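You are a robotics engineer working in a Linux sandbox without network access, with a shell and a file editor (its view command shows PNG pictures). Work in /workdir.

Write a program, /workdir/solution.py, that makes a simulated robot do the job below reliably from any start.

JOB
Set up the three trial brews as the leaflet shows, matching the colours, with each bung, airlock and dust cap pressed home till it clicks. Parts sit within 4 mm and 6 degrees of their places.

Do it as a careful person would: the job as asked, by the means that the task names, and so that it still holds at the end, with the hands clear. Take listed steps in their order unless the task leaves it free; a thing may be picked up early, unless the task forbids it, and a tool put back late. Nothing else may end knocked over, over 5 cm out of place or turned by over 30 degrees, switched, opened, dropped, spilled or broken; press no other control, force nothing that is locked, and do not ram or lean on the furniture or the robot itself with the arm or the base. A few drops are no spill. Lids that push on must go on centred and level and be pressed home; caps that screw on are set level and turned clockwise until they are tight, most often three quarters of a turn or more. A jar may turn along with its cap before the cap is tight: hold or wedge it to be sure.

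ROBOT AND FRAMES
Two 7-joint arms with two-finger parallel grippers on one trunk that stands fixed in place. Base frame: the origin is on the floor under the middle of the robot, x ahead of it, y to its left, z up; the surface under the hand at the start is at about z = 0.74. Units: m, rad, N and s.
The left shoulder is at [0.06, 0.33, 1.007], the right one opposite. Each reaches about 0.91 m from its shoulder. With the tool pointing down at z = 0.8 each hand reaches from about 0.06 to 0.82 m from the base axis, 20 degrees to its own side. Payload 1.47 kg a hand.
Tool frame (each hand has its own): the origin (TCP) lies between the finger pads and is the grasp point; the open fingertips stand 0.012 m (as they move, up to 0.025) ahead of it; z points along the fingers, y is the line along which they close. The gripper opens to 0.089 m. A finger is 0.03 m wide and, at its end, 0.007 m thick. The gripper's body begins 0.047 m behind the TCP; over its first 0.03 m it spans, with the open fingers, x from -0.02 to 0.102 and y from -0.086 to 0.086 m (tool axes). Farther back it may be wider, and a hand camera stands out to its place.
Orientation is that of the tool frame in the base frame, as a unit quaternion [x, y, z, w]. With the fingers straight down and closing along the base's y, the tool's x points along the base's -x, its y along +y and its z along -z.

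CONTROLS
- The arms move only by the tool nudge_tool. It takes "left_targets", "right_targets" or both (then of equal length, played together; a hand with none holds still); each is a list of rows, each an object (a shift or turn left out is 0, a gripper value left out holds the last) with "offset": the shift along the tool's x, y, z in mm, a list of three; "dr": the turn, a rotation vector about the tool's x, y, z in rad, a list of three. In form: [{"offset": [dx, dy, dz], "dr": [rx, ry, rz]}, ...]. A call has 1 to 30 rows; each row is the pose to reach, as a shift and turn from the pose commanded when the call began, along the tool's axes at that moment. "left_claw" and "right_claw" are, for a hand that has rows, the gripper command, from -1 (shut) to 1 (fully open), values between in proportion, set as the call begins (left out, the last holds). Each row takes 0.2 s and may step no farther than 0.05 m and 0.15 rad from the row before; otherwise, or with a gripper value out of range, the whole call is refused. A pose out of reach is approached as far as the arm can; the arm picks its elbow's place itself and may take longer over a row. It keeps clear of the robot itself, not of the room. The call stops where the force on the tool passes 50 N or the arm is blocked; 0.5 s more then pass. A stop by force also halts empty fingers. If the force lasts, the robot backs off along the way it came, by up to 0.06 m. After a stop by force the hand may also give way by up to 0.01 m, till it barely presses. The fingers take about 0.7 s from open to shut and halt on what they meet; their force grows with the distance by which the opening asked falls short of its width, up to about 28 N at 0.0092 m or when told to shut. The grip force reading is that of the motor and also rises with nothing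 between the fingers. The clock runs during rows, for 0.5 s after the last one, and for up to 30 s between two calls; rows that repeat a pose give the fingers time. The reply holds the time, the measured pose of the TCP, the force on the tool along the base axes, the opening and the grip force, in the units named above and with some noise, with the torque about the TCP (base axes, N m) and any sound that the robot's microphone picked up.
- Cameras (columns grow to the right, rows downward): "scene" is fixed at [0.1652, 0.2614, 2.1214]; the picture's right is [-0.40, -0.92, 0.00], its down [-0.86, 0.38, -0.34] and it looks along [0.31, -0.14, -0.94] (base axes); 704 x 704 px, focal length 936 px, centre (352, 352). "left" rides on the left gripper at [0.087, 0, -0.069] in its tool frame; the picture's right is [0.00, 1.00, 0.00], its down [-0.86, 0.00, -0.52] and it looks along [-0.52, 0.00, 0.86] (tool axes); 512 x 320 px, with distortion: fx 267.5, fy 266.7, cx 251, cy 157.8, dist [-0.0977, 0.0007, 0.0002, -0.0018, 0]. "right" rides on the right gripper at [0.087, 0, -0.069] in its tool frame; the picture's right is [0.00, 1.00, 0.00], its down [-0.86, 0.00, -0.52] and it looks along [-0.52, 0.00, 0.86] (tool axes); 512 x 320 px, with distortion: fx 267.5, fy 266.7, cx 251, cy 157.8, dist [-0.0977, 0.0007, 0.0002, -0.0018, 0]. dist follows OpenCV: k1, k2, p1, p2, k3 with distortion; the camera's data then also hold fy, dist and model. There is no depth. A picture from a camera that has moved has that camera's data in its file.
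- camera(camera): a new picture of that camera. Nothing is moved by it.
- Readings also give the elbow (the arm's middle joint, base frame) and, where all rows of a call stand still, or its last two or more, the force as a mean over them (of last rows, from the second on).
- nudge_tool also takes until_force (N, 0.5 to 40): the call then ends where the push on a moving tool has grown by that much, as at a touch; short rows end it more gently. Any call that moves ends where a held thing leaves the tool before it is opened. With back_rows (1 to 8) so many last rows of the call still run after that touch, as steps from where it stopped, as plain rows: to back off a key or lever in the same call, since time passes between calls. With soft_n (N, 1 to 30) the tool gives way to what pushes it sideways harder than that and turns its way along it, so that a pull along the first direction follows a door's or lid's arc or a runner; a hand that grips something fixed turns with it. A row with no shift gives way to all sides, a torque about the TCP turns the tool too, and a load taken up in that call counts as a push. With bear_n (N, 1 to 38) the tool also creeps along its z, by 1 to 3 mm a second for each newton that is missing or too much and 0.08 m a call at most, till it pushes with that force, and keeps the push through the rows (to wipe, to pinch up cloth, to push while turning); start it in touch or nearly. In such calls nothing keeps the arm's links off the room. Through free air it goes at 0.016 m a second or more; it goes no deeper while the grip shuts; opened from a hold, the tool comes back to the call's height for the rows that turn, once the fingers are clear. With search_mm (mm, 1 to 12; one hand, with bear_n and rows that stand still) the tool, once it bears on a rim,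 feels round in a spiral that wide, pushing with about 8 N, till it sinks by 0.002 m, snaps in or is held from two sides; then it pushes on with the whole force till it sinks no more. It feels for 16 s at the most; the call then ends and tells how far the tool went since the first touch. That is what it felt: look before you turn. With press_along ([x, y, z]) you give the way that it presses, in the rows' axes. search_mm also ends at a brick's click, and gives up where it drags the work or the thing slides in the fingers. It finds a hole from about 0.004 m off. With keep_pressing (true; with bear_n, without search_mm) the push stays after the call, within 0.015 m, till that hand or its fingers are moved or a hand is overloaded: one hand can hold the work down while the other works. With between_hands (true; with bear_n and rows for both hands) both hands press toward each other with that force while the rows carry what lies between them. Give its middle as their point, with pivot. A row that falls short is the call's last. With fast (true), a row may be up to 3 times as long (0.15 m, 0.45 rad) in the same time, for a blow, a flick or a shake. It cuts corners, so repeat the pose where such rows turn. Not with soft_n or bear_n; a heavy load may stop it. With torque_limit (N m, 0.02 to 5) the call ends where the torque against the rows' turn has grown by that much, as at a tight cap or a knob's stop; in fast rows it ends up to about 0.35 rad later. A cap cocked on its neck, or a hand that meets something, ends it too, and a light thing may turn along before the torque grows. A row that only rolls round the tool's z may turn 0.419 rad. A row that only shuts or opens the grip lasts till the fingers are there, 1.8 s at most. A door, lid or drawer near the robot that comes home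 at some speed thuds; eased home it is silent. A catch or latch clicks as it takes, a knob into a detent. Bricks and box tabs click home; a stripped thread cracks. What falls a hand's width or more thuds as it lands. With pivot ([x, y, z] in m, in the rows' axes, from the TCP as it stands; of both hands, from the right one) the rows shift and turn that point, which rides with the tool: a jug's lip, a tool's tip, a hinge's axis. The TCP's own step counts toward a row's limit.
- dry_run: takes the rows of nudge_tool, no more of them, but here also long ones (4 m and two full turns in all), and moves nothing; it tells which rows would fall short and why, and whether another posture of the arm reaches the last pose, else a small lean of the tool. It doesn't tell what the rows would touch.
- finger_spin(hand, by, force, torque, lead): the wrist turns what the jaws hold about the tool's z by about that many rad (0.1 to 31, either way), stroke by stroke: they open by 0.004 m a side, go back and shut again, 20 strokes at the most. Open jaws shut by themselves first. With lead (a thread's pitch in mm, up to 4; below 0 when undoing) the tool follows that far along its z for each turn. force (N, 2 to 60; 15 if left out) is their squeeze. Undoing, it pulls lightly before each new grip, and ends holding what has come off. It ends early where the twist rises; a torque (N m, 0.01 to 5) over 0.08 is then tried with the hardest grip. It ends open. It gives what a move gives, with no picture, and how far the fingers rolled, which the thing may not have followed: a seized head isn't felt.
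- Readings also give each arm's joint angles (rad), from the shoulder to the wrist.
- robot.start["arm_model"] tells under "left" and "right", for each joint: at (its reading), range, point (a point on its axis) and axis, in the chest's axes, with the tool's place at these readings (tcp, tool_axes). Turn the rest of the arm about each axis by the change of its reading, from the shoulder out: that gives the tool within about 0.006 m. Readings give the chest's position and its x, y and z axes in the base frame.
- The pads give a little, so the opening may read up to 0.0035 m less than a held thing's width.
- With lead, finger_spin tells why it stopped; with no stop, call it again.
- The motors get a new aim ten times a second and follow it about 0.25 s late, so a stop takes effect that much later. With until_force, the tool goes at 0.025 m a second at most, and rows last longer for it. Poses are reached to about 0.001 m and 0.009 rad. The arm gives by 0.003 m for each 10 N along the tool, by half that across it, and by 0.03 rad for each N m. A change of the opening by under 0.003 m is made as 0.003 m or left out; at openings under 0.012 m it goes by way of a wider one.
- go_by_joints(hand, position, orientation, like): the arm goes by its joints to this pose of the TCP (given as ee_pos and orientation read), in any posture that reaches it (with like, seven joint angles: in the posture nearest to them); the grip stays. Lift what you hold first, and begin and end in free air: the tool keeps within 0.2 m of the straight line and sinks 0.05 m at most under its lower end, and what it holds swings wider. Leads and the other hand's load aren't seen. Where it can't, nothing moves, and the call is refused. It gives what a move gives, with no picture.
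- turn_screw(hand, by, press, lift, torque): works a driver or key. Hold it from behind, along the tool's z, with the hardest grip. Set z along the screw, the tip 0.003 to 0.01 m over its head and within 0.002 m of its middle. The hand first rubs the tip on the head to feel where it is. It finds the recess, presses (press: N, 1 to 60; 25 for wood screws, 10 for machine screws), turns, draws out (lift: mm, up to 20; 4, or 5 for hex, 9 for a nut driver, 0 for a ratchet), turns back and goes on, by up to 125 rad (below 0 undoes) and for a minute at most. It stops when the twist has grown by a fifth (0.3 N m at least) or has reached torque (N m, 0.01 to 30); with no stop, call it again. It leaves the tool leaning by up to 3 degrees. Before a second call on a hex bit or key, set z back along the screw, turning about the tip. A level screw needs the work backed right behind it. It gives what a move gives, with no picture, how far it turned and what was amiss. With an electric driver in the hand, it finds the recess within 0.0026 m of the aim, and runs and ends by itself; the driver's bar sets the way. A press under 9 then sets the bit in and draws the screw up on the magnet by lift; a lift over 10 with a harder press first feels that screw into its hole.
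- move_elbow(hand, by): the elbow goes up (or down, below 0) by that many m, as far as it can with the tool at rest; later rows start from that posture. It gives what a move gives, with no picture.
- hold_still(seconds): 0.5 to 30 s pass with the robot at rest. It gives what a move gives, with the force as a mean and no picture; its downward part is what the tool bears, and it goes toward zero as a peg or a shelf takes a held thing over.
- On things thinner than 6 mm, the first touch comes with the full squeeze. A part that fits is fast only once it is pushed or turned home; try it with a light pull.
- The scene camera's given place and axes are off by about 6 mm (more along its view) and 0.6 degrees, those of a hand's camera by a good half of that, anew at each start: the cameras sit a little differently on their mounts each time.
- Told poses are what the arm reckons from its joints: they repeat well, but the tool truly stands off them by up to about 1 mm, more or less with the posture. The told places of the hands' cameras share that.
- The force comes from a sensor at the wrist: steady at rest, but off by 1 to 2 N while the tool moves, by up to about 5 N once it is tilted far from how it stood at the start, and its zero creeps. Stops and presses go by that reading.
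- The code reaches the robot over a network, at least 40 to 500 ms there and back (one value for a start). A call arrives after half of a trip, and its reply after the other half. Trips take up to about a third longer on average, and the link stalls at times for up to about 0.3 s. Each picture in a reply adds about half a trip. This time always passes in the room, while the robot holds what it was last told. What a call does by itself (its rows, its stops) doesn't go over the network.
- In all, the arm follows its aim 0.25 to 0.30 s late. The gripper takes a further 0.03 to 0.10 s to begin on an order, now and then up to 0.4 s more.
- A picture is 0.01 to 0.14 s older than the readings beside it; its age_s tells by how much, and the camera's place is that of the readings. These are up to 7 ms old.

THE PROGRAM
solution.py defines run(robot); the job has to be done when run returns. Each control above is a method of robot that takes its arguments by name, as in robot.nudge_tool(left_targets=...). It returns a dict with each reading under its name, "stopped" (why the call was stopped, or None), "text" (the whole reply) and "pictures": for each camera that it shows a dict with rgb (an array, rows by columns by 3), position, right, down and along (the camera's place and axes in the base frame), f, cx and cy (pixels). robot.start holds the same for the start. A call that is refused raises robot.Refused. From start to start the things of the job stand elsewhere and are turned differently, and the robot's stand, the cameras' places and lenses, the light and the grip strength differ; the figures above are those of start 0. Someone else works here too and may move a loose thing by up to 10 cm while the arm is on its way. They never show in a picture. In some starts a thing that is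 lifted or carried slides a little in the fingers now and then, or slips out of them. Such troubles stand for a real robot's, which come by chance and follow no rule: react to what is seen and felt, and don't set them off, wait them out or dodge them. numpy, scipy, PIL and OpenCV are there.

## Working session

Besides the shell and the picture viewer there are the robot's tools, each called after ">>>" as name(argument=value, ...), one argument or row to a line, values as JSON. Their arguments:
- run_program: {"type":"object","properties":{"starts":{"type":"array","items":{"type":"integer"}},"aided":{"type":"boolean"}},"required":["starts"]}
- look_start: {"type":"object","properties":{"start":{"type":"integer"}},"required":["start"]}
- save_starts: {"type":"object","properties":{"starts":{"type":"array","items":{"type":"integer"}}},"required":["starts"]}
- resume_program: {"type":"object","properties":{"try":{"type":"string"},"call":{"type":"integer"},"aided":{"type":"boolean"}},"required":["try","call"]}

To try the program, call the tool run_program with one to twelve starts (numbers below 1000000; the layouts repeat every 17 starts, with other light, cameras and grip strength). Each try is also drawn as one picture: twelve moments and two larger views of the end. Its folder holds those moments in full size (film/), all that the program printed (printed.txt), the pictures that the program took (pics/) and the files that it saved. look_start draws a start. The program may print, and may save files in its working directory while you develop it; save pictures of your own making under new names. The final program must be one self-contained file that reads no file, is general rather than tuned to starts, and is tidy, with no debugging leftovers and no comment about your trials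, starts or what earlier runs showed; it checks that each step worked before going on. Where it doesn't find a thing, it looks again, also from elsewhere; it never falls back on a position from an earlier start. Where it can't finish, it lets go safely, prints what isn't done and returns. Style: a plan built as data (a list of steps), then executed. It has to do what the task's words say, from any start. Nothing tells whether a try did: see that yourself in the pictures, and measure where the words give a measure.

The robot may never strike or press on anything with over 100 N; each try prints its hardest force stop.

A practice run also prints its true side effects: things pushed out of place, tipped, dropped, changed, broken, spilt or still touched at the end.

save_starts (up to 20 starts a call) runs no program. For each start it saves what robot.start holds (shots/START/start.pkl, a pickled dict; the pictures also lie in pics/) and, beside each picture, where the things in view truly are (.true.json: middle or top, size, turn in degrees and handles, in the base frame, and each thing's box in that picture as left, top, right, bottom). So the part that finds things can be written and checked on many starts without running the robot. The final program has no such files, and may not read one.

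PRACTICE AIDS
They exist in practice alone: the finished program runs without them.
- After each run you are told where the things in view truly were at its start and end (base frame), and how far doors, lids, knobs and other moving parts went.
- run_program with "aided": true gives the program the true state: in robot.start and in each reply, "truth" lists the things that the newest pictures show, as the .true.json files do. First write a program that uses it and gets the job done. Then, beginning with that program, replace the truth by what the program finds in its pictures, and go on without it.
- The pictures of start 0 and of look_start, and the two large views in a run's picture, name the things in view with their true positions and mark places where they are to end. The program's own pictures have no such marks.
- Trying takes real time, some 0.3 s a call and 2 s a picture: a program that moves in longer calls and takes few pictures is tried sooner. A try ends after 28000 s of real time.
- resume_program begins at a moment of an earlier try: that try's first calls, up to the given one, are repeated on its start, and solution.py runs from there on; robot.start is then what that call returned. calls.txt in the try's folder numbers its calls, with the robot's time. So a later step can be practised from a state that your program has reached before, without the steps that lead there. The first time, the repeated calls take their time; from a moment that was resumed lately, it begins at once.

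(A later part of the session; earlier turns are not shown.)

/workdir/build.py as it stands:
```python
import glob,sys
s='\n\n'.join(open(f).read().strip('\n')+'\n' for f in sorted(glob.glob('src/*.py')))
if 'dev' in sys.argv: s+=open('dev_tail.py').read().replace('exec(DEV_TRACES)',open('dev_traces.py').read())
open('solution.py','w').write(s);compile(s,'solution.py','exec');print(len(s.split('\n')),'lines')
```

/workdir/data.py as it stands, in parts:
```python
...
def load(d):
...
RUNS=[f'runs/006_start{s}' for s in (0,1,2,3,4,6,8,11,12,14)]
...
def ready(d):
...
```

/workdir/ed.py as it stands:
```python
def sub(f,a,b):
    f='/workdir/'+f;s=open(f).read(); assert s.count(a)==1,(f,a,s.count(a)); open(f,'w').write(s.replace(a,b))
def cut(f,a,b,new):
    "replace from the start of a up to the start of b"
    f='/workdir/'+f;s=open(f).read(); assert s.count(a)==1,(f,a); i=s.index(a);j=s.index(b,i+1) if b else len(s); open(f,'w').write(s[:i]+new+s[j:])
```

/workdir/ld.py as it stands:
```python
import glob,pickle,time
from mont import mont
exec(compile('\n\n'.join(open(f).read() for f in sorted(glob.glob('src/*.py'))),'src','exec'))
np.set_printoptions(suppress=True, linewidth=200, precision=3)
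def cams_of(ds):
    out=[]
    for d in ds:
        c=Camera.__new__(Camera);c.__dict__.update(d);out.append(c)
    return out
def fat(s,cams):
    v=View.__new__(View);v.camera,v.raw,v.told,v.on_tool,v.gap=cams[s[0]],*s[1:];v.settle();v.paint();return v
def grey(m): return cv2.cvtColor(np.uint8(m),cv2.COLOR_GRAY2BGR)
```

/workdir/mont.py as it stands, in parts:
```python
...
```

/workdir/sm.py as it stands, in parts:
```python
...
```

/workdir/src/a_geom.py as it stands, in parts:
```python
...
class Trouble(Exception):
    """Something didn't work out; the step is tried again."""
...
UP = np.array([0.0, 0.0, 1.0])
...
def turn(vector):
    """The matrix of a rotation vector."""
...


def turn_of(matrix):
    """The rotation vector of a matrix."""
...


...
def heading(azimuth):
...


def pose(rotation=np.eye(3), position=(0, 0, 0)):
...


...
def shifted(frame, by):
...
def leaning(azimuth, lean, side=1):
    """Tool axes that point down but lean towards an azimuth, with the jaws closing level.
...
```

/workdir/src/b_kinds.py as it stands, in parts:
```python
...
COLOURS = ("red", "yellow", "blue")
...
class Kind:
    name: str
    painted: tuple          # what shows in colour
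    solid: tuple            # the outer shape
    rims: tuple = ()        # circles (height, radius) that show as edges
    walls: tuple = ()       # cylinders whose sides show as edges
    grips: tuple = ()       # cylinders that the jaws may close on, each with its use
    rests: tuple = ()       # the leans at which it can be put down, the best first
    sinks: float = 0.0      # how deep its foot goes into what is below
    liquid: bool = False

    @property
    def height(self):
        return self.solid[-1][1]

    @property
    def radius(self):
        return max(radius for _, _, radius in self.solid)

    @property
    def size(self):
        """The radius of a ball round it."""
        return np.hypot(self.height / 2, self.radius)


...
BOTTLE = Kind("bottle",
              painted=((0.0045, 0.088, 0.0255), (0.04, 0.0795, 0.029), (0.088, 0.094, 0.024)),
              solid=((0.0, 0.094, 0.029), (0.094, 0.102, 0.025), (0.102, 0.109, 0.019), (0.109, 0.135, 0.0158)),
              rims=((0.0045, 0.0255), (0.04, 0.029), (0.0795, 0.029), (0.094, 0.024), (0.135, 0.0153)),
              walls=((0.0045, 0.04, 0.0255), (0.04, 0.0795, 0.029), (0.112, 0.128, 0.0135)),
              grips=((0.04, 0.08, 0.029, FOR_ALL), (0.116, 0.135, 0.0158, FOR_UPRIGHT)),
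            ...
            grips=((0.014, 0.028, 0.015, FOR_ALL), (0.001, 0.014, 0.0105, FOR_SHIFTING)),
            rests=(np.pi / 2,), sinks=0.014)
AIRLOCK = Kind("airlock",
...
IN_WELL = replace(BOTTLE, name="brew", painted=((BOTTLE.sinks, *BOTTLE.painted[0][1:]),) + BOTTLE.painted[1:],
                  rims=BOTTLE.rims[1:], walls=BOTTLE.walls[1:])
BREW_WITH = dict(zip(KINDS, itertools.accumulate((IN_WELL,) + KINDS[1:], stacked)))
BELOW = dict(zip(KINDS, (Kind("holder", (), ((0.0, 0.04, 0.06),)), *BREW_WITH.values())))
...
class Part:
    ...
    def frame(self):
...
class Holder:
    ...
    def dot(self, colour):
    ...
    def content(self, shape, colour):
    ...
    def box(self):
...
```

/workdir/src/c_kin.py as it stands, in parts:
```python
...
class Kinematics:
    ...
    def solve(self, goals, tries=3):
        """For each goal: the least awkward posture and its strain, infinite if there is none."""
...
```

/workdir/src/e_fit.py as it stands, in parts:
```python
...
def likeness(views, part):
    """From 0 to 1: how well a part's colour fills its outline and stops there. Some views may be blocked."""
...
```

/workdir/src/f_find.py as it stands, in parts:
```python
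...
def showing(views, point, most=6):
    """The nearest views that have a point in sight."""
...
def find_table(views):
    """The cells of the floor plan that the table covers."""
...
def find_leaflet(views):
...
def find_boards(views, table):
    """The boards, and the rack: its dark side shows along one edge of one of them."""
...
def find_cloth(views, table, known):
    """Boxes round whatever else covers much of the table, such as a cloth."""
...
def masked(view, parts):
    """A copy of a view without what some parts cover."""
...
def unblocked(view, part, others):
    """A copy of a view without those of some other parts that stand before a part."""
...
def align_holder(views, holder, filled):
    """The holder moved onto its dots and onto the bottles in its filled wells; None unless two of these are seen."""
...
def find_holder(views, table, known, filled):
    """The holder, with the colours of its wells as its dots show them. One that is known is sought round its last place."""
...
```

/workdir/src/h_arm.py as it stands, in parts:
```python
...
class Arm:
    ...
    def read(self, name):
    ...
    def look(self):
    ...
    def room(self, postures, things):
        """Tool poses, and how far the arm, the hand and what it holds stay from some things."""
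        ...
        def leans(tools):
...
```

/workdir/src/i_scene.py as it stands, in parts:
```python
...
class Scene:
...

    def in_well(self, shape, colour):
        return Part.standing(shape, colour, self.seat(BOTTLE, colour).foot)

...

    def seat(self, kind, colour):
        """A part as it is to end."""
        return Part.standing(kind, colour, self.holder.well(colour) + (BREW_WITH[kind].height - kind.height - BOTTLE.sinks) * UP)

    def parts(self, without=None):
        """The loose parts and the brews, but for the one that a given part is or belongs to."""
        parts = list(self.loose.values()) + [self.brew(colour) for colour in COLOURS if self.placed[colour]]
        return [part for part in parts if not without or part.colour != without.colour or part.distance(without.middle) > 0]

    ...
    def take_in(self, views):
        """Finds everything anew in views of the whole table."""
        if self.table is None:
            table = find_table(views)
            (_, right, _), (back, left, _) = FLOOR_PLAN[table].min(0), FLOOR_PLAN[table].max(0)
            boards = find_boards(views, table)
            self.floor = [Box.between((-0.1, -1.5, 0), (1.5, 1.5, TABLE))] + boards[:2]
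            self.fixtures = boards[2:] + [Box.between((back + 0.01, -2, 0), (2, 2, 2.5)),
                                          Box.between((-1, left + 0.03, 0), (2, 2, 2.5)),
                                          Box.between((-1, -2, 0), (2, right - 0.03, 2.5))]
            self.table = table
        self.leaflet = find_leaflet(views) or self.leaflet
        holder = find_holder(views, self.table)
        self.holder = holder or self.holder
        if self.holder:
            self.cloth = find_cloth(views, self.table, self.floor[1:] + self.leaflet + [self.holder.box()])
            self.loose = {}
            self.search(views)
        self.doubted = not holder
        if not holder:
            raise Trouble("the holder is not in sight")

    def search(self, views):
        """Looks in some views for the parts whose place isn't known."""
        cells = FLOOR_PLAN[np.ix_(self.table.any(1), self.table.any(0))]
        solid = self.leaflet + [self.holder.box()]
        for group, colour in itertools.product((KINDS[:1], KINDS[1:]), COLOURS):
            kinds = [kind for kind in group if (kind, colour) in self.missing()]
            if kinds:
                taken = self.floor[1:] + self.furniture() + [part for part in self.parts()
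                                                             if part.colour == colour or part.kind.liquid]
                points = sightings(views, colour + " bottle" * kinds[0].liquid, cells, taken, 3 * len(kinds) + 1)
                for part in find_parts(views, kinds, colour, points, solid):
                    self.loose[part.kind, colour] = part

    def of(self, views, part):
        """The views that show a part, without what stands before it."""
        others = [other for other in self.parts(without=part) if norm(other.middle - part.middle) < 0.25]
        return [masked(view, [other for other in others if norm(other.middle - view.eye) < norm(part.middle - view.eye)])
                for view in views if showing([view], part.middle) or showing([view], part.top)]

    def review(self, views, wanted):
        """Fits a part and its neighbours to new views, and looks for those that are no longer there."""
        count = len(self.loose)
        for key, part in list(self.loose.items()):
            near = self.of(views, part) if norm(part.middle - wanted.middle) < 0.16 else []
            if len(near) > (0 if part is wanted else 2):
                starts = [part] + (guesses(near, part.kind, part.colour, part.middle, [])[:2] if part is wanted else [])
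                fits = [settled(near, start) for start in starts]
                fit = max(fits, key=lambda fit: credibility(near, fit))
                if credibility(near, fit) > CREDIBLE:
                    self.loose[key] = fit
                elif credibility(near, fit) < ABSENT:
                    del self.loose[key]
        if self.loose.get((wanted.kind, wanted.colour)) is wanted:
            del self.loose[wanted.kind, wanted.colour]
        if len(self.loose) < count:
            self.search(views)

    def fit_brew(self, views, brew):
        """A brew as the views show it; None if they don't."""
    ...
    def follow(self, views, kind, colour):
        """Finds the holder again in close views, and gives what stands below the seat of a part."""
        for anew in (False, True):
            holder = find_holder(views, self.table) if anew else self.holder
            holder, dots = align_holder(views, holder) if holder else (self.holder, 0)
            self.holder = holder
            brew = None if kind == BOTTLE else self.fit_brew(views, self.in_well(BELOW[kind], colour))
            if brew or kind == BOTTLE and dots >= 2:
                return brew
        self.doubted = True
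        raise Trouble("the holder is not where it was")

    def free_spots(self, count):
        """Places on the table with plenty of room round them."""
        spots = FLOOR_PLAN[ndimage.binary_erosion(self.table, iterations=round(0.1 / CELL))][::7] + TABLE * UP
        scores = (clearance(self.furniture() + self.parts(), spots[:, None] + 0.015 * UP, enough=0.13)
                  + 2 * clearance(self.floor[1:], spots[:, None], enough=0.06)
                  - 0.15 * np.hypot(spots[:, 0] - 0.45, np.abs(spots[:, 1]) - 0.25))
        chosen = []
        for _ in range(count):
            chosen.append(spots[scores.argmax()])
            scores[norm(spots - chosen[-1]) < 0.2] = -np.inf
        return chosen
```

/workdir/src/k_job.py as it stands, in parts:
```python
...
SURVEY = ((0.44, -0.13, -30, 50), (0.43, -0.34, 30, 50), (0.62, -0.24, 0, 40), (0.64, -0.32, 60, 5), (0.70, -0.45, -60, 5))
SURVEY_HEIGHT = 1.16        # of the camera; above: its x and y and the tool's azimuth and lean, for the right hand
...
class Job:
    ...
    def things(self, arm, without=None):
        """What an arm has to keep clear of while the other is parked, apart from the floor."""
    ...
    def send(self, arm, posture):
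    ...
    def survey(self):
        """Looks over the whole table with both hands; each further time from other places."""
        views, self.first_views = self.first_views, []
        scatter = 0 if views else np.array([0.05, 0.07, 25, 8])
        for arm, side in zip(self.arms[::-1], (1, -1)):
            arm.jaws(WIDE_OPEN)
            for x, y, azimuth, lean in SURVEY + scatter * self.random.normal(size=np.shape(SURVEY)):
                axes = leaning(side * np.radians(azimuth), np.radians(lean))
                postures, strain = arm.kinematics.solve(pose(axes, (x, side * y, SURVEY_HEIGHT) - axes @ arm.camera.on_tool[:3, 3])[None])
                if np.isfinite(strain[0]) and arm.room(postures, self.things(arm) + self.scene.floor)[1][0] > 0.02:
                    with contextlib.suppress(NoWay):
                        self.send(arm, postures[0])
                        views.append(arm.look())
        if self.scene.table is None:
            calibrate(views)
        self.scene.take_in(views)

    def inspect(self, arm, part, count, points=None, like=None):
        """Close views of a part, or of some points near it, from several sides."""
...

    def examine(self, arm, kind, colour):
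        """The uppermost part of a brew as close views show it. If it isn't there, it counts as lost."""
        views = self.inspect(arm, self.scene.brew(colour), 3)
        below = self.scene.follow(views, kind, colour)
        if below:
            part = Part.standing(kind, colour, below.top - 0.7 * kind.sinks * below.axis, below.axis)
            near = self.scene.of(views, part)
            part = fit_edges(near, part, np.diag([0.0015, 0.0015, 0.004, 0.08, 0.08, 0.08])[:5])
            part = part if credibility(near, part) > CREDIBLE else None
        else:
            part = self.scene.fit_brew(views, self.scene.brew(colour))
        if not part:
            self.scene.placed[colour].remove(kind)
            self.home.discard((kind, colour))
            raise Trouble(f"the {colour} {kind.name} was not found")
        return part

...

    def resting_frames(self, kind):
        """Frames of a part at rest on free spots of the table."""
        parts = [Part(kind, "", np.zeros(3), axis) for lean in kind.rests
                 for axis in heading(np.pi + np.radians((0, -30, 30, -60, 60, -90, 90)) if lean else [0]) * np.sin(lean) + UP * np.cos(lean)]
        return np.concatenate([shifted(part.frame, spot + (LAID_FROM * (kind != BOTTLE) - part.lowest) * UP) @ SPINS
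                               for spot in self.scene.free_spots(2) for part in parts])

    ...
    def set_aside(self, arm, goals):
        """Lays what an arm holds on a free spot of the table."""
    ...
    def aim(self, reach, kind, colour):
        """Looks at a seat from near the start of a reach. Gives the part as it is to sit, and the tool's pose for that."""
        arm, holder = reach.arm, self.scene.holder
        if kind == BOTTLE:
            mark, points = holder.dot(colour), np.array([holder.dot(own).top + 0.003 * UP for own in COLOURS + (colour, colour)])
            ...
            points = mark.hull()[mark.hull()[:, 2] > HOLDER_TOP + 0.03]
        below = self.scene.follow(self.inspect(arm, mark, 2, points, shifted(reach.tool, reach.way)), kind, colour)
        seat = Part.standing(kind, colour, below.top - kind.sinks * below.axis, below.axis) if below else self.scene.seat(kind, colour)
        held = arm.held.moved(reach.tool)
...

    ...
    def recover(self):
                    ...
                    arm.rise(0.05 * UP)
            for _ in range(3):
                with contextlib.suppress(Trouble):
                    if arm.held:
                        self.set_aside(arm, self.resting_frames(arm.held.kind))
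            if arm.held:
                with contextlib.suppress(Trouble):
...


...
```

```bash
cd /workdir && cat > e.py <<'EOF'
from ed import *
f='src/i_scene.py'
cut(f,'    def in_well','    def seat','''    @property
    def filled(self):
        return [colour for colour in COLOURS if self.placed[colour]]

    def brew(self, colour):
        """What stands in a well so far, as one part."""
        return self.holder.content(BREW_WITH[self.placed[colour][-1]], colour)

''')
sub(f,'[self.brew(colour) for colour in COLOURS if self.placed[colour]]','[self.brew(colour) for colour in self.filled]')
cut(f,'        holder = find_holder(views, self.table)\n        self.holder = holder or','    def search','''        holder = find_holder(views, self.table, self.holder, self.filled)
        self.holder, self.doubted = holder or self.holder, not holder
        if not holder:
            raise Trouble("the holder is not in sight")
        self.loose, known = {}, self.floor[1:] + self.leaflet + [holder.box()]
        self.cloth = find_cloth([masked(view, self.parts()) for view in views], self.table, known) or self.cloth
        self.search(views)

''')
cut(f,'        return [masked(view, [other','    def review','''        return [unblocked(view, part, others) for view in views if showing([view], part.middle) or showing([view], part.top)]

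''')
cut(f,'        for anew in (False, True):','    def free_spots','''        for anew in (False, True):
            holder = (find_holder(views, self.table, self.holder, self.filled) if anew
                      else align_holder(views, self.holder, self.filled))
            self.holder = holder or self.holder
            brew = None if kind == BOTTLE else self.fit_brew(views, self.holder.content(BELOW[kind], colour))
            if brew or kind == BOTTLE and holder:
                return brew
        raise Trouble(f"the place of the {colour} {kind.name} is not seen")

''')
f='src/k_job.py'
cut(f,'            for x, y, azimuth, lean in SURVEY +','        if self.scene.table is None','''            for spot in SURVEY:
                for x, y, azimuth, lean in spot + scatter * self.random.normal(size=(4, 4)) * np.arange(3, -1, -1)[:, None] / 3:
                    axes = leaning(side * np.radians(azimuth), np.radians(lean))
                    tool = pose(axes, (x, side * y, SURVEY_HEIGHT) - axes @ arm.camera.on_tool[:3, 3])
                    postures, strain = arm.kinematics.solve(tool[None])
                    if np.isfinite(strain[0]) and arm.room(postures, self.things(arm) + self.scene.floor)[1][0] > 0.02:
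                        with contextlib.suppress(NoWay):
                            self.send(arm, postures[0])
                            views.append(arm.look())
                            break
''')
cut(f,'    def examine','        if below:','''    def watch(self, arm, views, kind, colour):
        """Views of a seat, and what they show below it. Where the given ones don't show that, it looks over the whole holder."""
        with contextlib.suppress(Trouble):
            return views, self.scene.follow(views, kind, colour)
        points = np.array([self.scene.holder.dot(own).top + 0.003 * UP for own in COLOURS]
                          + [self.scene.seat(BOTTLE, own).top for own in COLOURS])
        views = self.inspect(arm, self.scene.seat(BOTTLE, colour), 3, points)
        doubted, self.scene.doubted = self.scene.doubted, True
        below = self.scene.follow(views, kind, colour)
        self.scene.doubted = doubted
        return views, below

    def examine(self, arm, kind, colour):
        """The uppermost part of a brew as close views show it. If it isn't there, it counts as lost."""
        views, below = self.watch(arm, self.inspect(arm, self.scene.brew(colour), 3), kind, colour)
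''')
sub(f,'''        below = self.scene.follow(self.inspect(arm, mark, 2, points, shifted(reach.tool, reach.way)), kind, colour)
''','''        _, below = self.watch(arm, self.inspect(arm, mark, 2, points, shifted(reach.tool, reach.way)), kind, colour)
''')
sub(f,'''    def resting_frames(self, kind):
        """Frames of a part at rest on free spots of the table."""
        parts = [Part(kind, "", np.zeros(3), axis) for lean in kind.rests
''','''    def resting_frames(self, kind, leans=None):
        """Frames of a part on free spots of the table: at rest, or at some other leans."""
        parts = [Part(kind, "", np.zeros(3), axis) for lean in leans or kind.rests
''')
sub(f,'''            for _ in range(3):
                with contextlib.suppress(Trouble):
                    if arm.held:
                        self.set_aside(arm, self.resting_frames(arm.held.kind))
''','''            for leans in (None, None, (0, np.pi / 3), (0, np.pi / 3, np.pi)):
                with contextlib.suppress(Trouble):
                    if arm.held:
                        self.set_aside(arm, self.resting_frames(arm.held.kind, leans))
''')
sub('src/b_kinds.py','''            rests=(np.pi / 2,), sinks=0.014)''','''            rests=(0, np.pi / 2), sinks=0.014)''')
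sub('src/b_kinds.py','the leans at which it can be put down, the best first','the leans at which it can be put down')
EOF
python3 e.py; cat > q2.py <<'EOF'
exec(open('ld.py').read())
KEEP,SURV,C=pickle.load(open('s3.pkl','rb'));cams=cams_of(C)
table=SURV[1][4];H=Holder(*SURV[1][3])
vs=[fat(s,cams) for s in SURV[0][1]]
boards=find_boards(vs,table);leaf=find_leaflet(vs)
rng=np.random.default_rng(0)
def off(h): return None if h is None else (np.round(1000*(h.frame[:2,3]-H.frame[:2,3]),1).tolist(),round(np.degrees(turn_of(h.frame[:3,:3]@H.frame[:3,:3].T)[2]),1))
def pert(): return Holder(pose(turn(rng.uniform(-.5,.5)*UP)@H.frame[:3,:3],H.frame[:3,3]+0.1*heading(rng.uniform(0,7))),H.colours)
for S in SURV:
    vs=[fat(s,cams) for s in S[1]];filled=[c for c in S[2] if S[2][c]]
    t=time.time();r=[off(find_holder(vs,table,k,filled)) for k in (None,H,pert(),pert())];t=time.time()-t
    print(S[0],len(vs),r,off(align_holder(vs,H,filled)),round(t/4,1),[(b.frame[:2,3],b.half[:2]) for b in find_cloth([masked(v,[H.content(IN_WELL,c) for c in filled]) for v in vs],table,boards[:2]+leaf+[H.box()])])
for K in KEEP:
    vs=[fat(s,cams) for s in K[1]]
    b=H.content(IN_WELL,K[2])
    print(K[0],len(vs),[off(find_holder(vs,table,k,COLOURS)) for k in (H,pert(),pert())],off(align_holder(vs,H,COLOURS)),likeness(vs,b))
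EOF
python3 q2.py
```

```text
39 12 [([-0.0, 0.1], np.float64(0.1)), ([-0.0, 0.1], np.float64(0.1)), ([-0.0, 0.0], np.float64(0.0)), ([-0.0, 0.0], np.float64(0.0))] ([-0.0, 0.1], np.float64(0.1)) 0.4 [(array([ 0.741, -0.675]), array([0.087, 0.123]))]
220 10 [None, ([-0.1, -0.1], np.float64(0.0)), ([-0.1, -0.1], np.float64(0.0)), ([-0.2, -0.1], np.float64(0.0))] ([-0.1, -0.1], np.float64(0.0)) 0.6 [(array([ 0.749, -0.669]), array([0.09 , 0.128]))]
254 9 [([10.2, 89.4], np.float64(-0.0)), ([-0.0, 0.0], np.float64(-0.0)), ([-0.0, 0.0], np.float64(-0.0)), ([-0.0, 0.0], np.float64(-0.0))] ([-0.0, 0.0], np.float64(-0.0)) 0.7 [(array([ 0.75 , -0.668]), array([0.089, 0.129]))]
290 9 [([10.3, 89.2], np.float64(-0.1)), ([0.1, -0.1], np.float64(-0.0)), ([0.1, -0.1], np.float64(-0.0)), ([0.2, -0.1], np.float64(-0.1))] ([0.1, -0.1], np.float64(-0.0)) 0.7 [(array([ 0.746, -0.671]), array([0.087, 0.13 ]))]
359 9 [None, ([-0.0, -0.0], np.float64(0.1)), ([0.0, -0.0], np.float64(0.1)), ([0.0, -0.1], np.float64(0.1))] ([-0.0, -0.0], np.float64(0.1)) 0.7 [(array([ 0.761, -0.698]), array([0.098, 0.156]))]
387 7 [([9.9, 89.1], np.float64(0.1)), ([-0.1, -0.3], np.float64(-0.0)), ([-0.1, -0.3], np.float64(-0.0)), ([-0.1, -0.3], np.float64(0.0))] ([-0.1, -0.3], np.float64(-0.0)) 0.6 [(array([ 0.749, -0.67 ]), array([0.09 , 0.131]))]
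423 9 [None, ([0.3, 0.2], np.float64(-0.0)), ([0.3, 0.2], np.float64(-0.0)), ([0.3, 0.2], np.float64(-0.0))] ([0.3, 0.2], np.float64(-0.0)) 0.6 []
457 8 [([10.2, 89.8], np.float64(0.2)), ([0.2, 0.1], np.float64(0.1)), ([0.2, 0.1], np.float64(0.1)), ([0.3, 0.0], np.float64(0.1))] ([0.2, 0.1], np.float64(0.1)) 0.5 [(array([ 0.748, -0.668]), array([0.089, 0.127]))]
487 8 [([10.0, 89.7], np.float64(0.1)), ([0.0, -0.0], np.float64(0.1)), ([0.0, -0.0], np.float64(0.1)), ([0.0, -0.0], np.float64(0.1))] ([0.0, -0.0], np.float64(0.1)) 0.6 [(array([ 0.75, -0.67]), array([0.087, 0.13 ]))]
523 10 [([9.7, 89.7], np.float64(0.1)), ([-0.3, 0.3], np.float64(0.1)), ([-0.2, 0.3], np.float64(0.1)), ([-0.2, 0.2], np.float64(0.0))] ([-0.3, 0.3], np.float64(0.1)) 0.6 [(array([ 0.745, -0.668]), array([0.089, 0.125]))]
671 10 [([10.1, 90.8], np.float64(0.2)), ([0.4, 1.3], np.float64(0.1)), ([0.4, 1.3], np.float64(0.1)), ([0.4, 1.3], np.float64(0.1))] ([0.4, 1.3], np.float64(0.1)) 0.7 [(array([ 0.747, -0.67 ]), array([0.088, 0.127]))]
702 8 [([10.3, 90.8], np.float64(0.1)), ([0.2, 1.4], np.float64(0.1)), ([0.2, 1.4], np.float64(0.1)), ([0.2, 1.4], np.float64(0.1))] ([0.2, 1.4], np.float64(0.1)) 0.6 [(array([ 0.749, -0.667]), array([0.087, 0.13 ]))]
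178 2 [None, None, None] None 0.7464483751690367
178 2 [None, None, None] None 0.7464483751690367
319 2 [None, None, None] ([0.5, -0.5], np.float64(-1.3)) 0.0
319 2 [None, None, None] ([0.5, -0.5], np.float64(-1.3)) 0.0
553 2 [([-0.4, 1.2], np.float64(0.0)), ([-0.4, 1.2], np.float64(0.0)), ([-0.4, 1.3], np.float64(0.0))] ([-0.4, 1.2], np.float64(0.0)) 0.6569875100494837
584 3 [([1.9, 1.6], np.float64(-0.0)), ([1.9, 1.6], np.float64(-0.0)), ([1.9, 1.6], np.float64(-0.0))] ([1.9, 1.6], np.float64(-0.1)) 0.7657332581403701
632 2 [([0.4, 0.7], np.float64(0.1)), ([0.8, 1.0], np.float64(-0.1)), ([0.8, 1.0], np.float64(-0.1))] ([0.4, 0.7], np.float64(0.1)) 0.04236811754329854
632 2 [([0.4, 0.7], np.float64(0.1)), ([0.8, 1.0], np.float64(-0.1)), ([0.4, 0.7], np.float64(0.1))] ([0.4, 0.7], np.float64(0.1)) 0.04236811754329854
```

```bash
cd /workdir && cat > q3.py <<'EOF'
exec(open('data.py').read())
for d in RUNS:
    cams,views,truth=ready(d);table=find_table(views)
    h=find_holder(views,table,None,[]);t=[t for t in truth if 'holder' in t['name']][0]
    print(d,h.colours,np.round(1000*(h.frame[:2,3]-t['centre'][:2]),1),round(np.degrees(np.arctan2(*h.frame[1::-1,0])),1),t.get('turn',t.get('yaw')),[(b.frame[:2,3],b.half[:2]) for b in find_cloth(views,table,find_boards(views,table)[:2]+find_leaflet(views)+[h.box()])])
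print(t)
EOF
python3 q3.py; python3 build.py dev
```

```text
runs/006_start0 ('red', 'yellow', 'blue') [ 0.2 -0.3] 9.4 9.0 [(array([ 0.695 , -0.5679]), array([0.086 , 0.1235]))]
runs/006_start1 ('red', 'yellow', 'blue') [-0.  -0.2] 178.1 178.0 [(array([ 0.6924, -0.519 ]), array([0.0854, 0.1216]))]
runs/006_start2 ('red', 'yellow', 'blue') [0.  0.5] -154.7 -155.0 [(array([ 0.7   , -0.6175]), array([0.0872, 0.1263]))]
runs/006_start3 ('red', 'yellow', 'blue') [-0.6 -1.2] -96.4 -96.0 [(array([ 0.7408, -0.6747]), array([0.0872, 0.1233]))]
runs/006_start4 ('red', 'yellow', 'blue') [ 1.  -0.5] -6.7 -7.0 [(array([ 0.5934, -0.5215]), array([0.0867, 0.1188]))]
runs/006_start6 ('red', 'yellow', 'blue') [-0.3  0.2] -139.3 -139.0 [(array([ 0.6425, -0.5736]), array([0.0853, 0.1214]))]
runs/006_start8 ('red', 'yellow', 'blue') [1.1 1.5] -157.6 -158.0 [(array([ 0.6997, -0.5687]), array([0.0849, 0.1219]))]
runs/006_start11 ('red', 'yellow', 'blue') [0.1 0.9] 176.4 177.0 [(array([ 0.5933, -0.7211]), array([0.0905, 0.1211]))]
runs/006_start12 ('red', 'yellow', 'blue') [ 0.9 -0.8] -160.1 -161.0 [(array([ 0.596 , -0.5695]), array([0.0862, 0.121 ]))]
runs/006_start14 ('red', 'yellow', 'blue') [-1.  -0.3] 76.5 76.0 [(array([ 0.6942, -0.5201]), array([0.0862, 0.1216]))]
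{'name': 'bottle holder', 'centre': [0.605, 0.114, 0.76], 'size': [0.28, 0.1, 0.04], 'yaw': 76.0, 'tilt': 0, 'foot_top_z': [0.74, 0.78]}
2180 lines
```

>>> run_program(
  starts=[9,12,13,14,15,16],
  aided=true,
)

```text
start 9: the program ran to its end; ended at 817 s after 646 calls; force stops 0; side effects: none; picture: runs/020_start9/film.png
truly, at the start (base frame, m): bottle holder middle [0.65, -0.061, 0.76], turned -159.0 degrees; trial bottle middle [0.72, 0.212, 0.817], turned 35.0 degrees; trial bottle middle [0.582, 0.129, 0.817], turned 17.0 degrees; trial bottle middle [0.628, 0.291, 0.817], turned 166.0 degrees; bored bung middle [0.613, -0.347, 0.764], turned 51.0 degrees; airlock middle [0.819, -0.268, 0.755], turned 1.0 degrees; dust cap middle [0.672, -0.36, 0.756], turned -90.0 degrees; bored bung middle [0.574, -0.274, 0.764], turned -157.0 degrees; airlock middle [0.609, -0.45, 0.765], turned -4.0 degrees; dust cap middle [0.673, -0.449, 0.756], turned -110.0 degrees; bored bung middle [0.557, -0.409, 0.754], turned 91.0 degrees; airlock middle [0.816, -0.429, 0.755], turned -1.0 degrees; dust cap middle [0.654, -0.258, 0.756], turned -76.0 degrees; bottle board middle [0.681, 0.196, 0.745], turned -107.0 degrees; airlock board middle [0.677, -0.36, 0.756], turned -90.0 degrees
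truly, at the end (base frame, m): bottle holder middle [0.65, -0.06, 0.76], turned -159.0 degrees; trial bottle middle [0.735, -0.028, 0.821], turned 20.0 degrees; trial bottle middle [0.65, -0.06, 0.821], turned 16.0 degrees; trial bottle middle [0.566, -0.091, 0.821], turned 121.0 degrees; bored bung middle [0.735, -0.028, 0.889], turned 126.0 degrees; airlock middle [0.735, -0.028, 0.919], turned 163.0 degrees; dust cap middle [0.735, -0.028, 0.954], turned -116.0 degrees; bored bung middle [0.65, -0.06, 0.889], turned -157.0 degrees; airlock middle [0.65, -0.06, 0.919], turned -89.0 degrees; dust cap middle [0.65, -0.06, 0.954], turned -94.0 degrees; bored bung middle [0.566, -0.091, 0.889], turned 138.0 degrees; airlock middle [0.566, -0.091, 0.919], turned 48.0 degrees; dust cap middle [0.566, -0.091, 0.954], turned -45.0 degrees

start 12: the program ran to its end; ended at 960 s after 808 calls; force stops 0; side effects: none; picture: runs/020_start12/film.png
truly, at the start (base frame, m): bottle holder middle [0.434, 0.002, 0.76], turned -161.0 degrees; trial bottle middle [0.611, 0.381, 0.817], turned -14.0 degrees; trial bottle middle [0.488, 0.244, 0.817], turned 25.0 degrees; trial bottle middle [0.353, 0.414, 0.769], turned -90.0 degrees; bored bung middle [0.476, -0.395, 0.755], turned 18.0 degrees; airlock middle [0.68, -0.027, 0.755], turned 89.0 degrees; dust cap middle [0.597, -0.265, 0.756], turned -168.0 degrees; bored bung middle [0.473, -0.168, 0.764], turned -137.0 degrees; airlock middle [0.495, -0.315, 0.765], turned 14.0 degrees; dust cap middle [0.573, -0.332, 0.756], turned -90.0 degrees; bored bung middle [0.477, -0.261, 0.764], turned -108.0 degrees; airlock middle [0.651, -0.368, 0.787], turned -130.0 degrees; dust cap middle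 [0.573, -0.188, 0.756], turned -90.0 degrees; airlock board middle [0.578, -0.26, 0.756], turned -90.0 degrees; trial brew leaflet middle [0.827, -0.249, 0.873], turned -92.0 degrees; bottle board middle [0.568, 0.34, 0.745], turned -90.0 degrees
truly, at the end (base frame, m): bottle holder middle [0.434, 0.003, 0.76], turned -161.0 degrees; trial bottle middle [0.519, 0.033, 0.821], turned -60.0 degrees; trial bottle middle [0.434, 0.004, 0.821], turned 10.0 degrees; trial bottle middle [0.349, -0.026, 0.821], turned 131.0 degrees; bored bung middle [0.519, 0.033, 0.889], turned -150.0 degrees; airlock middle [0.519, 0.033, 0.919], turned -21.0 degrees; dust cap middle [0.519, 0.033, 0.954], turned -136.0 degrees; bored bung middle [0.434, 0.004, 0.889], turned -110.0 degrees; airlock middle [0.434, 0.004, 0.919], turned -60.0 degrees; dust cap middle [0.434, 0.004, 0.954], turned -60.0 degrees; bored bung middle [0.349, -0.026, 0.889], turned -59.0 degrees; airlock middle [0.349, -0.026, 0.919], turned 88.0 degrees; dust cap middle [0.349, -0.026, 0.954], turned -45.0 degrees

start 13: the program ran to its end; ended at 862 s after 668 calls; force stops 0; side effects: none; picture: runs/020_start13/film.png
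truly, at the start (base frame, m): bottle holder middle [0.625, 0.091, 0.76], turned -12.0 degrees; trial bottle middle [0.698, 0.479, 0.817], turned -67.0 degrees; trial bottle middle [0.552, 0.201, 0.788], turned 170.0 degrees; trial bottle middle [0.7, 0.349, 0.817], turned 32.0 degrees; bored bung middle [0.573, -0.271, 0.764], turned -98.0 degrees; airlock middle [0.741, -0.149, 0.788], turned -98.0 degrees; dust cap middle [0.661, -0.173, 0.756], turned -121.0 degrees; bored bung middle [0.6, -0.099, 0.764], turned -155.0 degrees; airlock middle [0.668, -0.281, 0.765], turned -59.0 degrees; dust cap middle [0.638, -0.326, 0.753], turned -21.0 degrees; bored bung middle [0.638, -0.234, 0.764], turned -9.0 degrees; airlock middle [0.598, -0.155, 0.765], turned -41.0 degrees; dust cap middle [0.678, -0.102, 0.756], turned 30.0 degrees; airlock board middle [0.657, -0.21, 0.756], turned -98.0 degrees
truly, at the end (base frame, m): bottle holder middle [0.625, 0.091, 0.76], turned -12.0 degrees; trial bottle middle [0.537, 0.111, 0.821], turned -126.0 degrees; trial bottle middle [0.626, 0.092, 0.821], turned -41.0 degrees; trial bottle middle [0.714, 0.071, 0.821], turned 32.0 degrees; bored bung middle [0.537, 0.111, 0.889], turned -7.0 degrees; airlock middle [0.537, 0.111, 0.919], turned -66.0 degrees; dust cap middle [0.537, 0.111, 0.954], turned -92.0 degrees; bored bung middle [0.626, 0.092, 0.889], turned 170.0 degrees; airlock middle [0.672, -0.281, 0.764], turned -7.0 degrees; dust cap middle [0.638, -0.326, 0.753], turned -21.0 degrees; bored bung middle [0.714, 0.071, 0.889], turned -85.0 degrees; airlock middle [0.714, 0.071, 0.919], turned -135.0 degrees; dust cap middle [0.714, 0.071, 0.954], turned 30.0 degrees
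Not done: seat the yellow airlock; the fingers missed the yellow airlock
Not done: seat the yellow dust cap
Not done: check the yellow brew

start 14: the program ran to its end; ended at 1179 s after 750 calls; force stops 0; side effects: none; picture: runs/020_start14/film.png
truly, at the start (base frame, m): bottle holder middle [0.605, 0.114, 0.76], turned 76.0 degrees; trial bottle middle [0.749, 0.447, 0.817], turned -83.0 degrees; trial bottle middle [0.746, 0.19, 0.769], turned -1.0 degrees; trial bottle middle [0.666, 0.476, 0.817], turned -13.0 degrees; bored bung middle [0.618, -0.31, 0.764], turned -1.0 degrees; airlock middle [0.834, -0.139, 0.759], turned 72.0 degrees; dust cap middle [0.688, -0.156, 0.756], turned 85.0 degrees; bored bung middle [0.579, -0.131, 0.764], turned 86.0 degrees; airlock middle [0.851, -0.217, 0.755], turned -180.0 degrees; dust cap middle [0.701, -0.313, 0.756], turned 103.0 degrees; bored bung middle [0.628, -0.142, 0.764], turned -85.0 degrees; airlock middle [0.761, -0.006, 0.755], turned -89.0 degrees; dust cap middle [0.682, -0.095, 0.755], turned 157.0 degrees; bottle board middle [0.668, 0.39, 0.745], turned -90.0 degrees; airlock board middle [0.678, -0.21, 0.756], turned -90.0 degrees
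truly, at the end (base frame, m): bottle holder middle [0.604, 0.115, 0.76], turned 76.0 degrees; trial bottle middle [0.584, 0.028, 0.821], turned -113.0 degrees; trial bottle middle [0.604, 0.115, 0.821], turned 145.0 degrees; trial bottle middle [0.627, 0.203, 0.821], turned -58.0 degrees; bored bung middle [0.584, 0.028, 0.889], turned 39.0 degrees; airlock middle [0.584, 0.028, 0.919], turned -176.0 degrees; dust cap middle [0.584, 0.028, 0.954], turned 130.0 degrees; bored bung middle [0.604, 0.115, 0.889], turned 121.0 degrees; airlock middle [0.604, 0.115, 0.919], turned 107.0 degrees; dust cap middle [0.604, 0.115, 0.954], turned 118.0 degrees; bored bung middle [0.627, 0.203, 0.889], turned -67.0 degrees; airlock middle [0.627, 0.204, 0.919], turned 133.0 degrees; dust cap middle [0.628, 0.205, 0.954], turned 111.0 degrees

start 15: the program ran to its end; ended at 1703 s after 1350 calls; force stops 0; side effects: none; picture: runs/020_start15/film.png
truly, at the start (base frame, m): bottle holder middle [0.587, 0.041, 0.76], turned 173.0 degrees; trial bottle middle [0.6, 0.258, 0.817], turned -90.0 degrees; trial bottle middle [0.526, 0.181, 0.817], turned -25.0 degrees; trial bottle middle [0.477, 0.3, 0.817], turned 180.0 degrees; bored bung middle [0.467, -0.341, 0.764], turned 115.0 degrees; airlock middle [0.688, -0.102, 0.754], turned -93.0 degrees; dust cap middle [0.535, -0.314, 0.756], turned 79.0 degrees; bored bung middle [0.465, -0.194, 0.764], turned 21.0 degrees; airlock middle [0.459, -0.259, 0.765], turned 22.0 degrees; dust cap middle [0.488, -0.409, 0.754], turned -177.0 degrees; bored bung middle [0.555, -0.379, 0.764], turned 3.0 degrees; airlock middle [0.721, -0.401, 0.755], turned 178.0 degrees; dust cap middle [0.566,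 -0.247, 0.756], turned 36.0 degrees; bottle board middle [0.534, 0.267, 0.745], turned -116.0 degrees; airlock board middle [0.555, -0.298, 0.756], turned -94.0 degrees
truly, at the end (base frame, m): bottle holder middle [0.588, 0.042, 0.76], turned 173.0 degrees; trial bottle middle [0.678, 0.03, 0.821], turned -90.0 degrees; trial bottle middle [0.587, 0.041, 0.821], turned -48.0 degrees; trial bottle middle [0.5, 0.054, 0.821], turned 121.0 degrees; bored bung middle [0.678, 0.03, 0.889], turned 86.0 degrees; airlock middle [0.678, 0.03, 0.919], turned -84.0 degrees; dust cap middle [0.678, 0.03, 0.954], turned 107.0 degrees; bored bung middle [0.587, 0.041, 0.889], turned 16.0 degrees; airlock middle [0.587, 0.041, 0.919], turned 142.0 degrees; dust cap middle [0.587, 0.041, 0.954], turned -46.0 degrees; bored bung middle [0.5, 0.054, 0.889], turned 32.0 degrees; airlock middle [0.5, 0.054, 0.919], turned 87.0 degrees; dust cap middle [0.5, 0.054, 0.954], turned 81.0 degrees

start 16: the program ran to its end; ended at 1040 s after 663 calls; force stops 0; side effects: none; picture: runs/020_start16/film.png
truly, at the start (base frame, m): bottle holder middle [0.546, 0.043, 0.76], turned 24.0 degrees; trial bottle middle [0.622, 0.398, 0.817], turned 72.0 degrees; trial bottle middle [0.548, 0.305, 0.817], turned 114.0 degrees; trial bottle middle [0.566, 0.472, 0.817], turned 14.0 degrees; bored bung middle [0.498, -0.366, 0.754], turned -70.0 degrees; airlock middle [0.699, -0.042, 0.754], turned -88.0 degrees; dust cap middle [0.623, -0.21, 0.756], turned -90.0 degrees; bored bung middle [0.497, -0.082, 0.754], turned -93.0 degrees; airlock middle [0.703, -0.21, 0.788], turned -90.0 degrees; dust cap middle [0.617, -0.328, 0.754], turned -157.0 degrees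; bored bung middle [0.571, -0.109, 0.764], turned -139.0 degrees; airlock middle [0.792, -0.271, 0.755], turned 178.0 degrees; dust cap middle [0.623, -0.138, 0.756], turned -90.0 degrees; airlock board middle [0.628, -0.21, 0.756], turned -90.0 degrees; gingham napkin middle [0.626, -0.518, 0.761], its own corners [[0.591, -0.467, 0.74], [0.537, -0.539, 0.74], [0.736, -0.616, 0.74], [0.697, -0.449, 0.74]], 32% lying open; bottle board middle [0.621, 0.392, 0.745], turned -76.0 degrees
truly, at the end (base frame, m): bottle holder middle [0.547, 0.043, 0.76], turned 24.0 degrees; trial bottle middle [0.465, 0.006, 0.821], turned 42.0 degrees; trial bottle middle [0.547, 0.042, 0.821], turned 70.0 degrees; trial bottle middle [0.629, 0.081, 0.821], turned -46.0 degrees; bored bung middle [0.465, 0.006, 0.889], turned 84.0 degrees; airlock middle [0.465, 0.006, 0.919], turned -91.0 degrees; dust cap middle [0.465, 0.006, 0.954], turned -45.0 degrees; bored bung middle [0.547, 0.042, 0.889], turned -96.0 degrees; airlock middle [0.547, 0.042, 0.919], turned -74.0 degrees; dust cap middle [0.547, 0.042, 0.954], turned -159.0 degrees; bored bung middle [0.629, 0.081, 0.889], turned -138.0 degrees; airlock middle [0.63, 0.081, 0.919], turned 90.0 degrees; dust cap middle [0.63, 0.081, 0.954], turned -30.0 degrees
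```

```bash
cd /workdir
python3 sm.py 020 | cut -c1-200 | head -120
```

```text
== runs/020_start9 [' 645   817 END cpu 93 MB 271'] surveys 1 detours 0 presses 1 probes 18
     476   616  TROUBLE in take : the red dust cap is no longer where it was
== runs/020_start12 [' 771   960 END cpu 92 MB 275'] surveys 1 detours 1 presses 1 probes 36
== runs/020_start13 [' 668   862 END cpu 95 MB 271'] surveys 1 detours 0 presses 1 probes 12
     293   404  ! stopped in row 1 (right hand): the arm was blocked; the commanded pose is now the measured one 
     384   523  TROUBLE in take : the fingers missed the yellow airlock
     402   544  TROUBLE in take : the fingers missed the yellow airlock
     463   616  TROUBLE in take : the fingers missed the yellow airlock
     481   637  TROUBLE in take : the fingers missed the yellow airlock
     499   660  TROUBLE in take : the fingers missed the yellow airlock
     520   683  TROUBLE in take : the fingers missed the yellow airlock
     538   704  TROUBLE in take : the fingers missed the yellow airlock
     559   727  TROUBLE in take : the fingers missed the yellow airlock
== runs/020_start14 [' 749  1179 END cpu 99 MB 295'] surveys 1 detours 2 presses 0 probes 33
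     304   508  = fit_brew NOT SEEN
     304   508  = fit_brew NOT SEEN
== runs/020_start15 ['1347  1703 END cpu 169 MB 293'] surveys 5 detours 1 presses 2 probes 102
      93   150  ! stopped in row 3 (left hand): the held thing left the tool; the commanded pose is now the measured one 
      93   150  TROUBLE in take : the yellow bottle slipped out of the fingers
     380   520  TROUBLE in prepare : the red airlock is no longer where it was
     729   930  TROUBLE in insert : the blue airlock would not go in
     954  1192  ! stopped (right hand): the held thing left the tool; the commanded pose is now the measured one thud
     954  1192  TROUBLE in travel : the yellow airlock slipped out of the fingers
    1119  1419  ! stopped in row 3 (right hand): the held thing left the tool; the commanded pose is now the measured one 
    1119  1419  TROUBLE in take : the red dust cap slipped out of the fingers
== runs/020_start16 [' 663  1040 END cpu 101 MB 272'] surveys 1 detours 2 presses 1 probes 19
```

```bash
cd /workdir && awk '$1>=365 && $1<=410' runs/020_start13/log.txt | cut -c1-220; awk '$1>=376 && $1<=385' runs/020_start13/calls.log | cut -c1-250; awk '$1>=288 && $1<=295' runs/020_start13/calls.log | cut -c1-250;  grep "yellow airlock" runs/020_start13/log.txt | grep prepare | cut -c1-200
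```

```text
 373   509  = prepare yellow airlock at [0.672, -0.284, 0.766] lean 91.2 az 84 | ERR [-0.0, -2.8, 2.0] tilt 90 cred 1.13  3.1 r fam(0.024, 90, -1) c3.7(h0.9) lean1 az-96 op38
 384   523  TROUBLE in take : the fingers missed the yellow airlock
 384   523 recover 
 384   523 place yellow airlock
 393   533  = prepare yellow airlock at [0.672, -0.284, 0.767] lean 91.4 az 83 | ERR [0.3, -2.6, 2.8] tilt 90 cred 1.16  2.8 r fam(0.024, 90, 1) c3.2(h0.7) lean1 az-97 op38
 402   544  TROUBLE in take : the fingers missed the yellow airlock
 402   544 recover 
 402   544 place red airlock
376 515.4 nudge_tool right 3 [-0.2, 0.0, 46.3] {} -> [0.6729, -0.2727, 0.8119] F[0.5, -0.1, 0.0] M[0.02, 0.08, 0.0] gap 0.0382  
377 516.2 nudge_tool right 1 [-1.2, -0.3, 0.1] {} -> [0.6739, -0.2708, 0.8122] F[0.3, -0.3, 0.0] M[0.05, 0.05, 0.0] gap 0.0382  
378 517.0 nudge_tool right 1 [0.8, 0.5, 0.4] {} -> [0.6734, -0.2714, 0.8117] F[0.3, -0.2, 0.0] M[0.03, 0.05, -0.01] gap 0.0382  
381 519.3 nudge_tool right 1 [-0.1, -0.1, -0.3] {} -> [0.6732, -0.2717, 0.8114] F[0.5, 0.1, 0.2] M[0.0, 0.08, 0.0] gap 0.0382  
382 521.2 nudge_tool right 3 [-0.6, -0.1, 27.8] {'until_force': 4} -> [0.6737, -0.2718, 0.7894] F[0.1, -0.1, 0.9] M[0.02, 0.05, -0.01] gap 0.0382 stopped in row 3 (right hand): the force on the tool changed by as much as was asked; the commanded pose
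383 522.0 nudge_tool right 1 [0, 0, 0] {'right_claw': -0.1460674157303371} -> [0.6737, -0.2718, 0.7894] F[0.3, -0.2, 0.6] M[0.04, 0.06, -0.01] gap 0.0382  
384 523.3 nudge_tool right 3 [1.7, 0.1, -75.0] {} -> [0.6732, -0.2722, 0.864] F[0.6, -0.2, -0.2] M[0.04, 0.09, 0.0] gap 0.0382  
385 525.2 go_by_joints right   {} -> [0.6761, -0.3352, 0.8935] F[0.6, -0.2, 0.6] M[-0.01, 0.09, 0.06] gap 0.0382  
288 399.3 nudge_tool right 1 [-2.7, 0.0, 3.0] {} -> [0.7109, 0.0688, 0.9257] F[-1.6, 0.0, 22.3] M[0.07, 0.08, 0.06] gap 0.031  
289 400.1 nudge_tool right 1 [-2.5, -0.3, 3.2] {} -> [0.7112, 0.0687, 0.9243] F[-1.4, -0.3, 24.4] M[0.06, 0.11, 0.13] gap 0.031  
290 401.0 nudge_tool right 1 [-2.6, -0.3, 3.1] {} -> [0.7107, 0.0691, 0.921] F[0.1, -0.2, 24.5] M[0.05, 0.09, 0.13] gap 0.031  
291 401.8 nudge_tool right 1 [-2.2, 0.3, 3.3] {} -> [0.7111, 0.0691, 0.9169] F[-0.5, 0.3, 24.8] M[0.06, 0.08, 0.14] gap 0.031  
292 402.7 nudge_tool right 1 [-2.4, -0.0, 3.2] {} -> [0.711, 0.069, 0.9169] F[-0.7, 0.6, 28.3] M[0.02, 0.17, 0.09] gap 0.031  
293 404.0 nudge_tool right 1 [-2.3, -0.1, 3.3] {} -> [0.7114, 0.0692, 0.917] F[-1.5, -0.9, 2.3] M[-0.04, 0.23, 0.08] gap 0.031 stopped in row 1 (right hand): the arm was blocked; the commanded pose is now the measured one 
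294 404.9 nudge_tool right 1 [0.0, -0.0, 0.0] {} -> [0.711, 0.0691, 0.9169] F[-0.2, -0.2, 2.4] M[0.0, 0.15, 0.1] gap 0.031  
 373   509  = prepare yellow airlock at [0.672, -0.284, 0.766] lean 91.2 az 84 | ERR [-0.0, -2.8, 2.0] tilt 90 cred 1.13  3.1 r fam(0.024, 90, -1) c3.7(h0.9) lean1 az-96 op38
 393   533  = prepare yellow airlock at [0.672, -0.284, 0.767] lean 91.4 az 83 | ERR [0.3, -2.6, 2.8] tilt 90 cred 1.16  2.8 r fam(0.024, 90, 1) c3.2(h0.7) lean1 az-97 op38
 454   605  = prepare yellow airlock at [0.673, -0.283, 0.767] lean 89.8 az 83 | ERR [0.7, -2.1, 2.7] tilt 90 cred 1.10  2.7 r fam(0.024, 90, 1) c3.0(h0.7) lean0 az83 op38
 472   626  = prepare yellow airlock at [0.672, -0.283, 0.766] lean 89.0 az 83 | ERR [0.2, -2.2, 2.0] tilt 90 cred 1.08  2.9 r fam(0.024, 90, -1) c3.5(h0.9) lean1 az83 op38
 490   649  = prepare yellow airlock at [0.672, -0.284, 0.767] lean 91.0 az 83 | ERR [0.5, -2.7, 2.7] tilt 90 cred 1.15  2.8 r fam(0.024, 90, 1) c3.2(h0.7) lean1 az-97 op38
 508   669  = prepare yellow airlock at [0.672, -0.283, 0.766] lean 89.1 az 83 | ERR [0.2, -2.3, 2.1] tilt 90 cred 1.08  2.9 r fam(0.024, 90, -1) c3.4(h0.9) lean1 az83 op38
 529   693  = prepare yellow airlock at [0.672, -0.284, 0.766] lean 90.4 az 83 | ERR [0.4, -2.8, 2.3] tilt 90 cred 1.15  2.9 r fam(0.024, 90, 1) c3.2(h0.7) lean0 az-97 op38
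 547   713  = prepare yellow airlock at [0.672, -0.283, 0.766] lean 89.3 az 83 | ERR [0.2, -2.4, 2.1] tilt 90 cred 1.07  2.9 r fam(0.024, 90, -1) c3.4(h0.9) lean1 az83 op38
```

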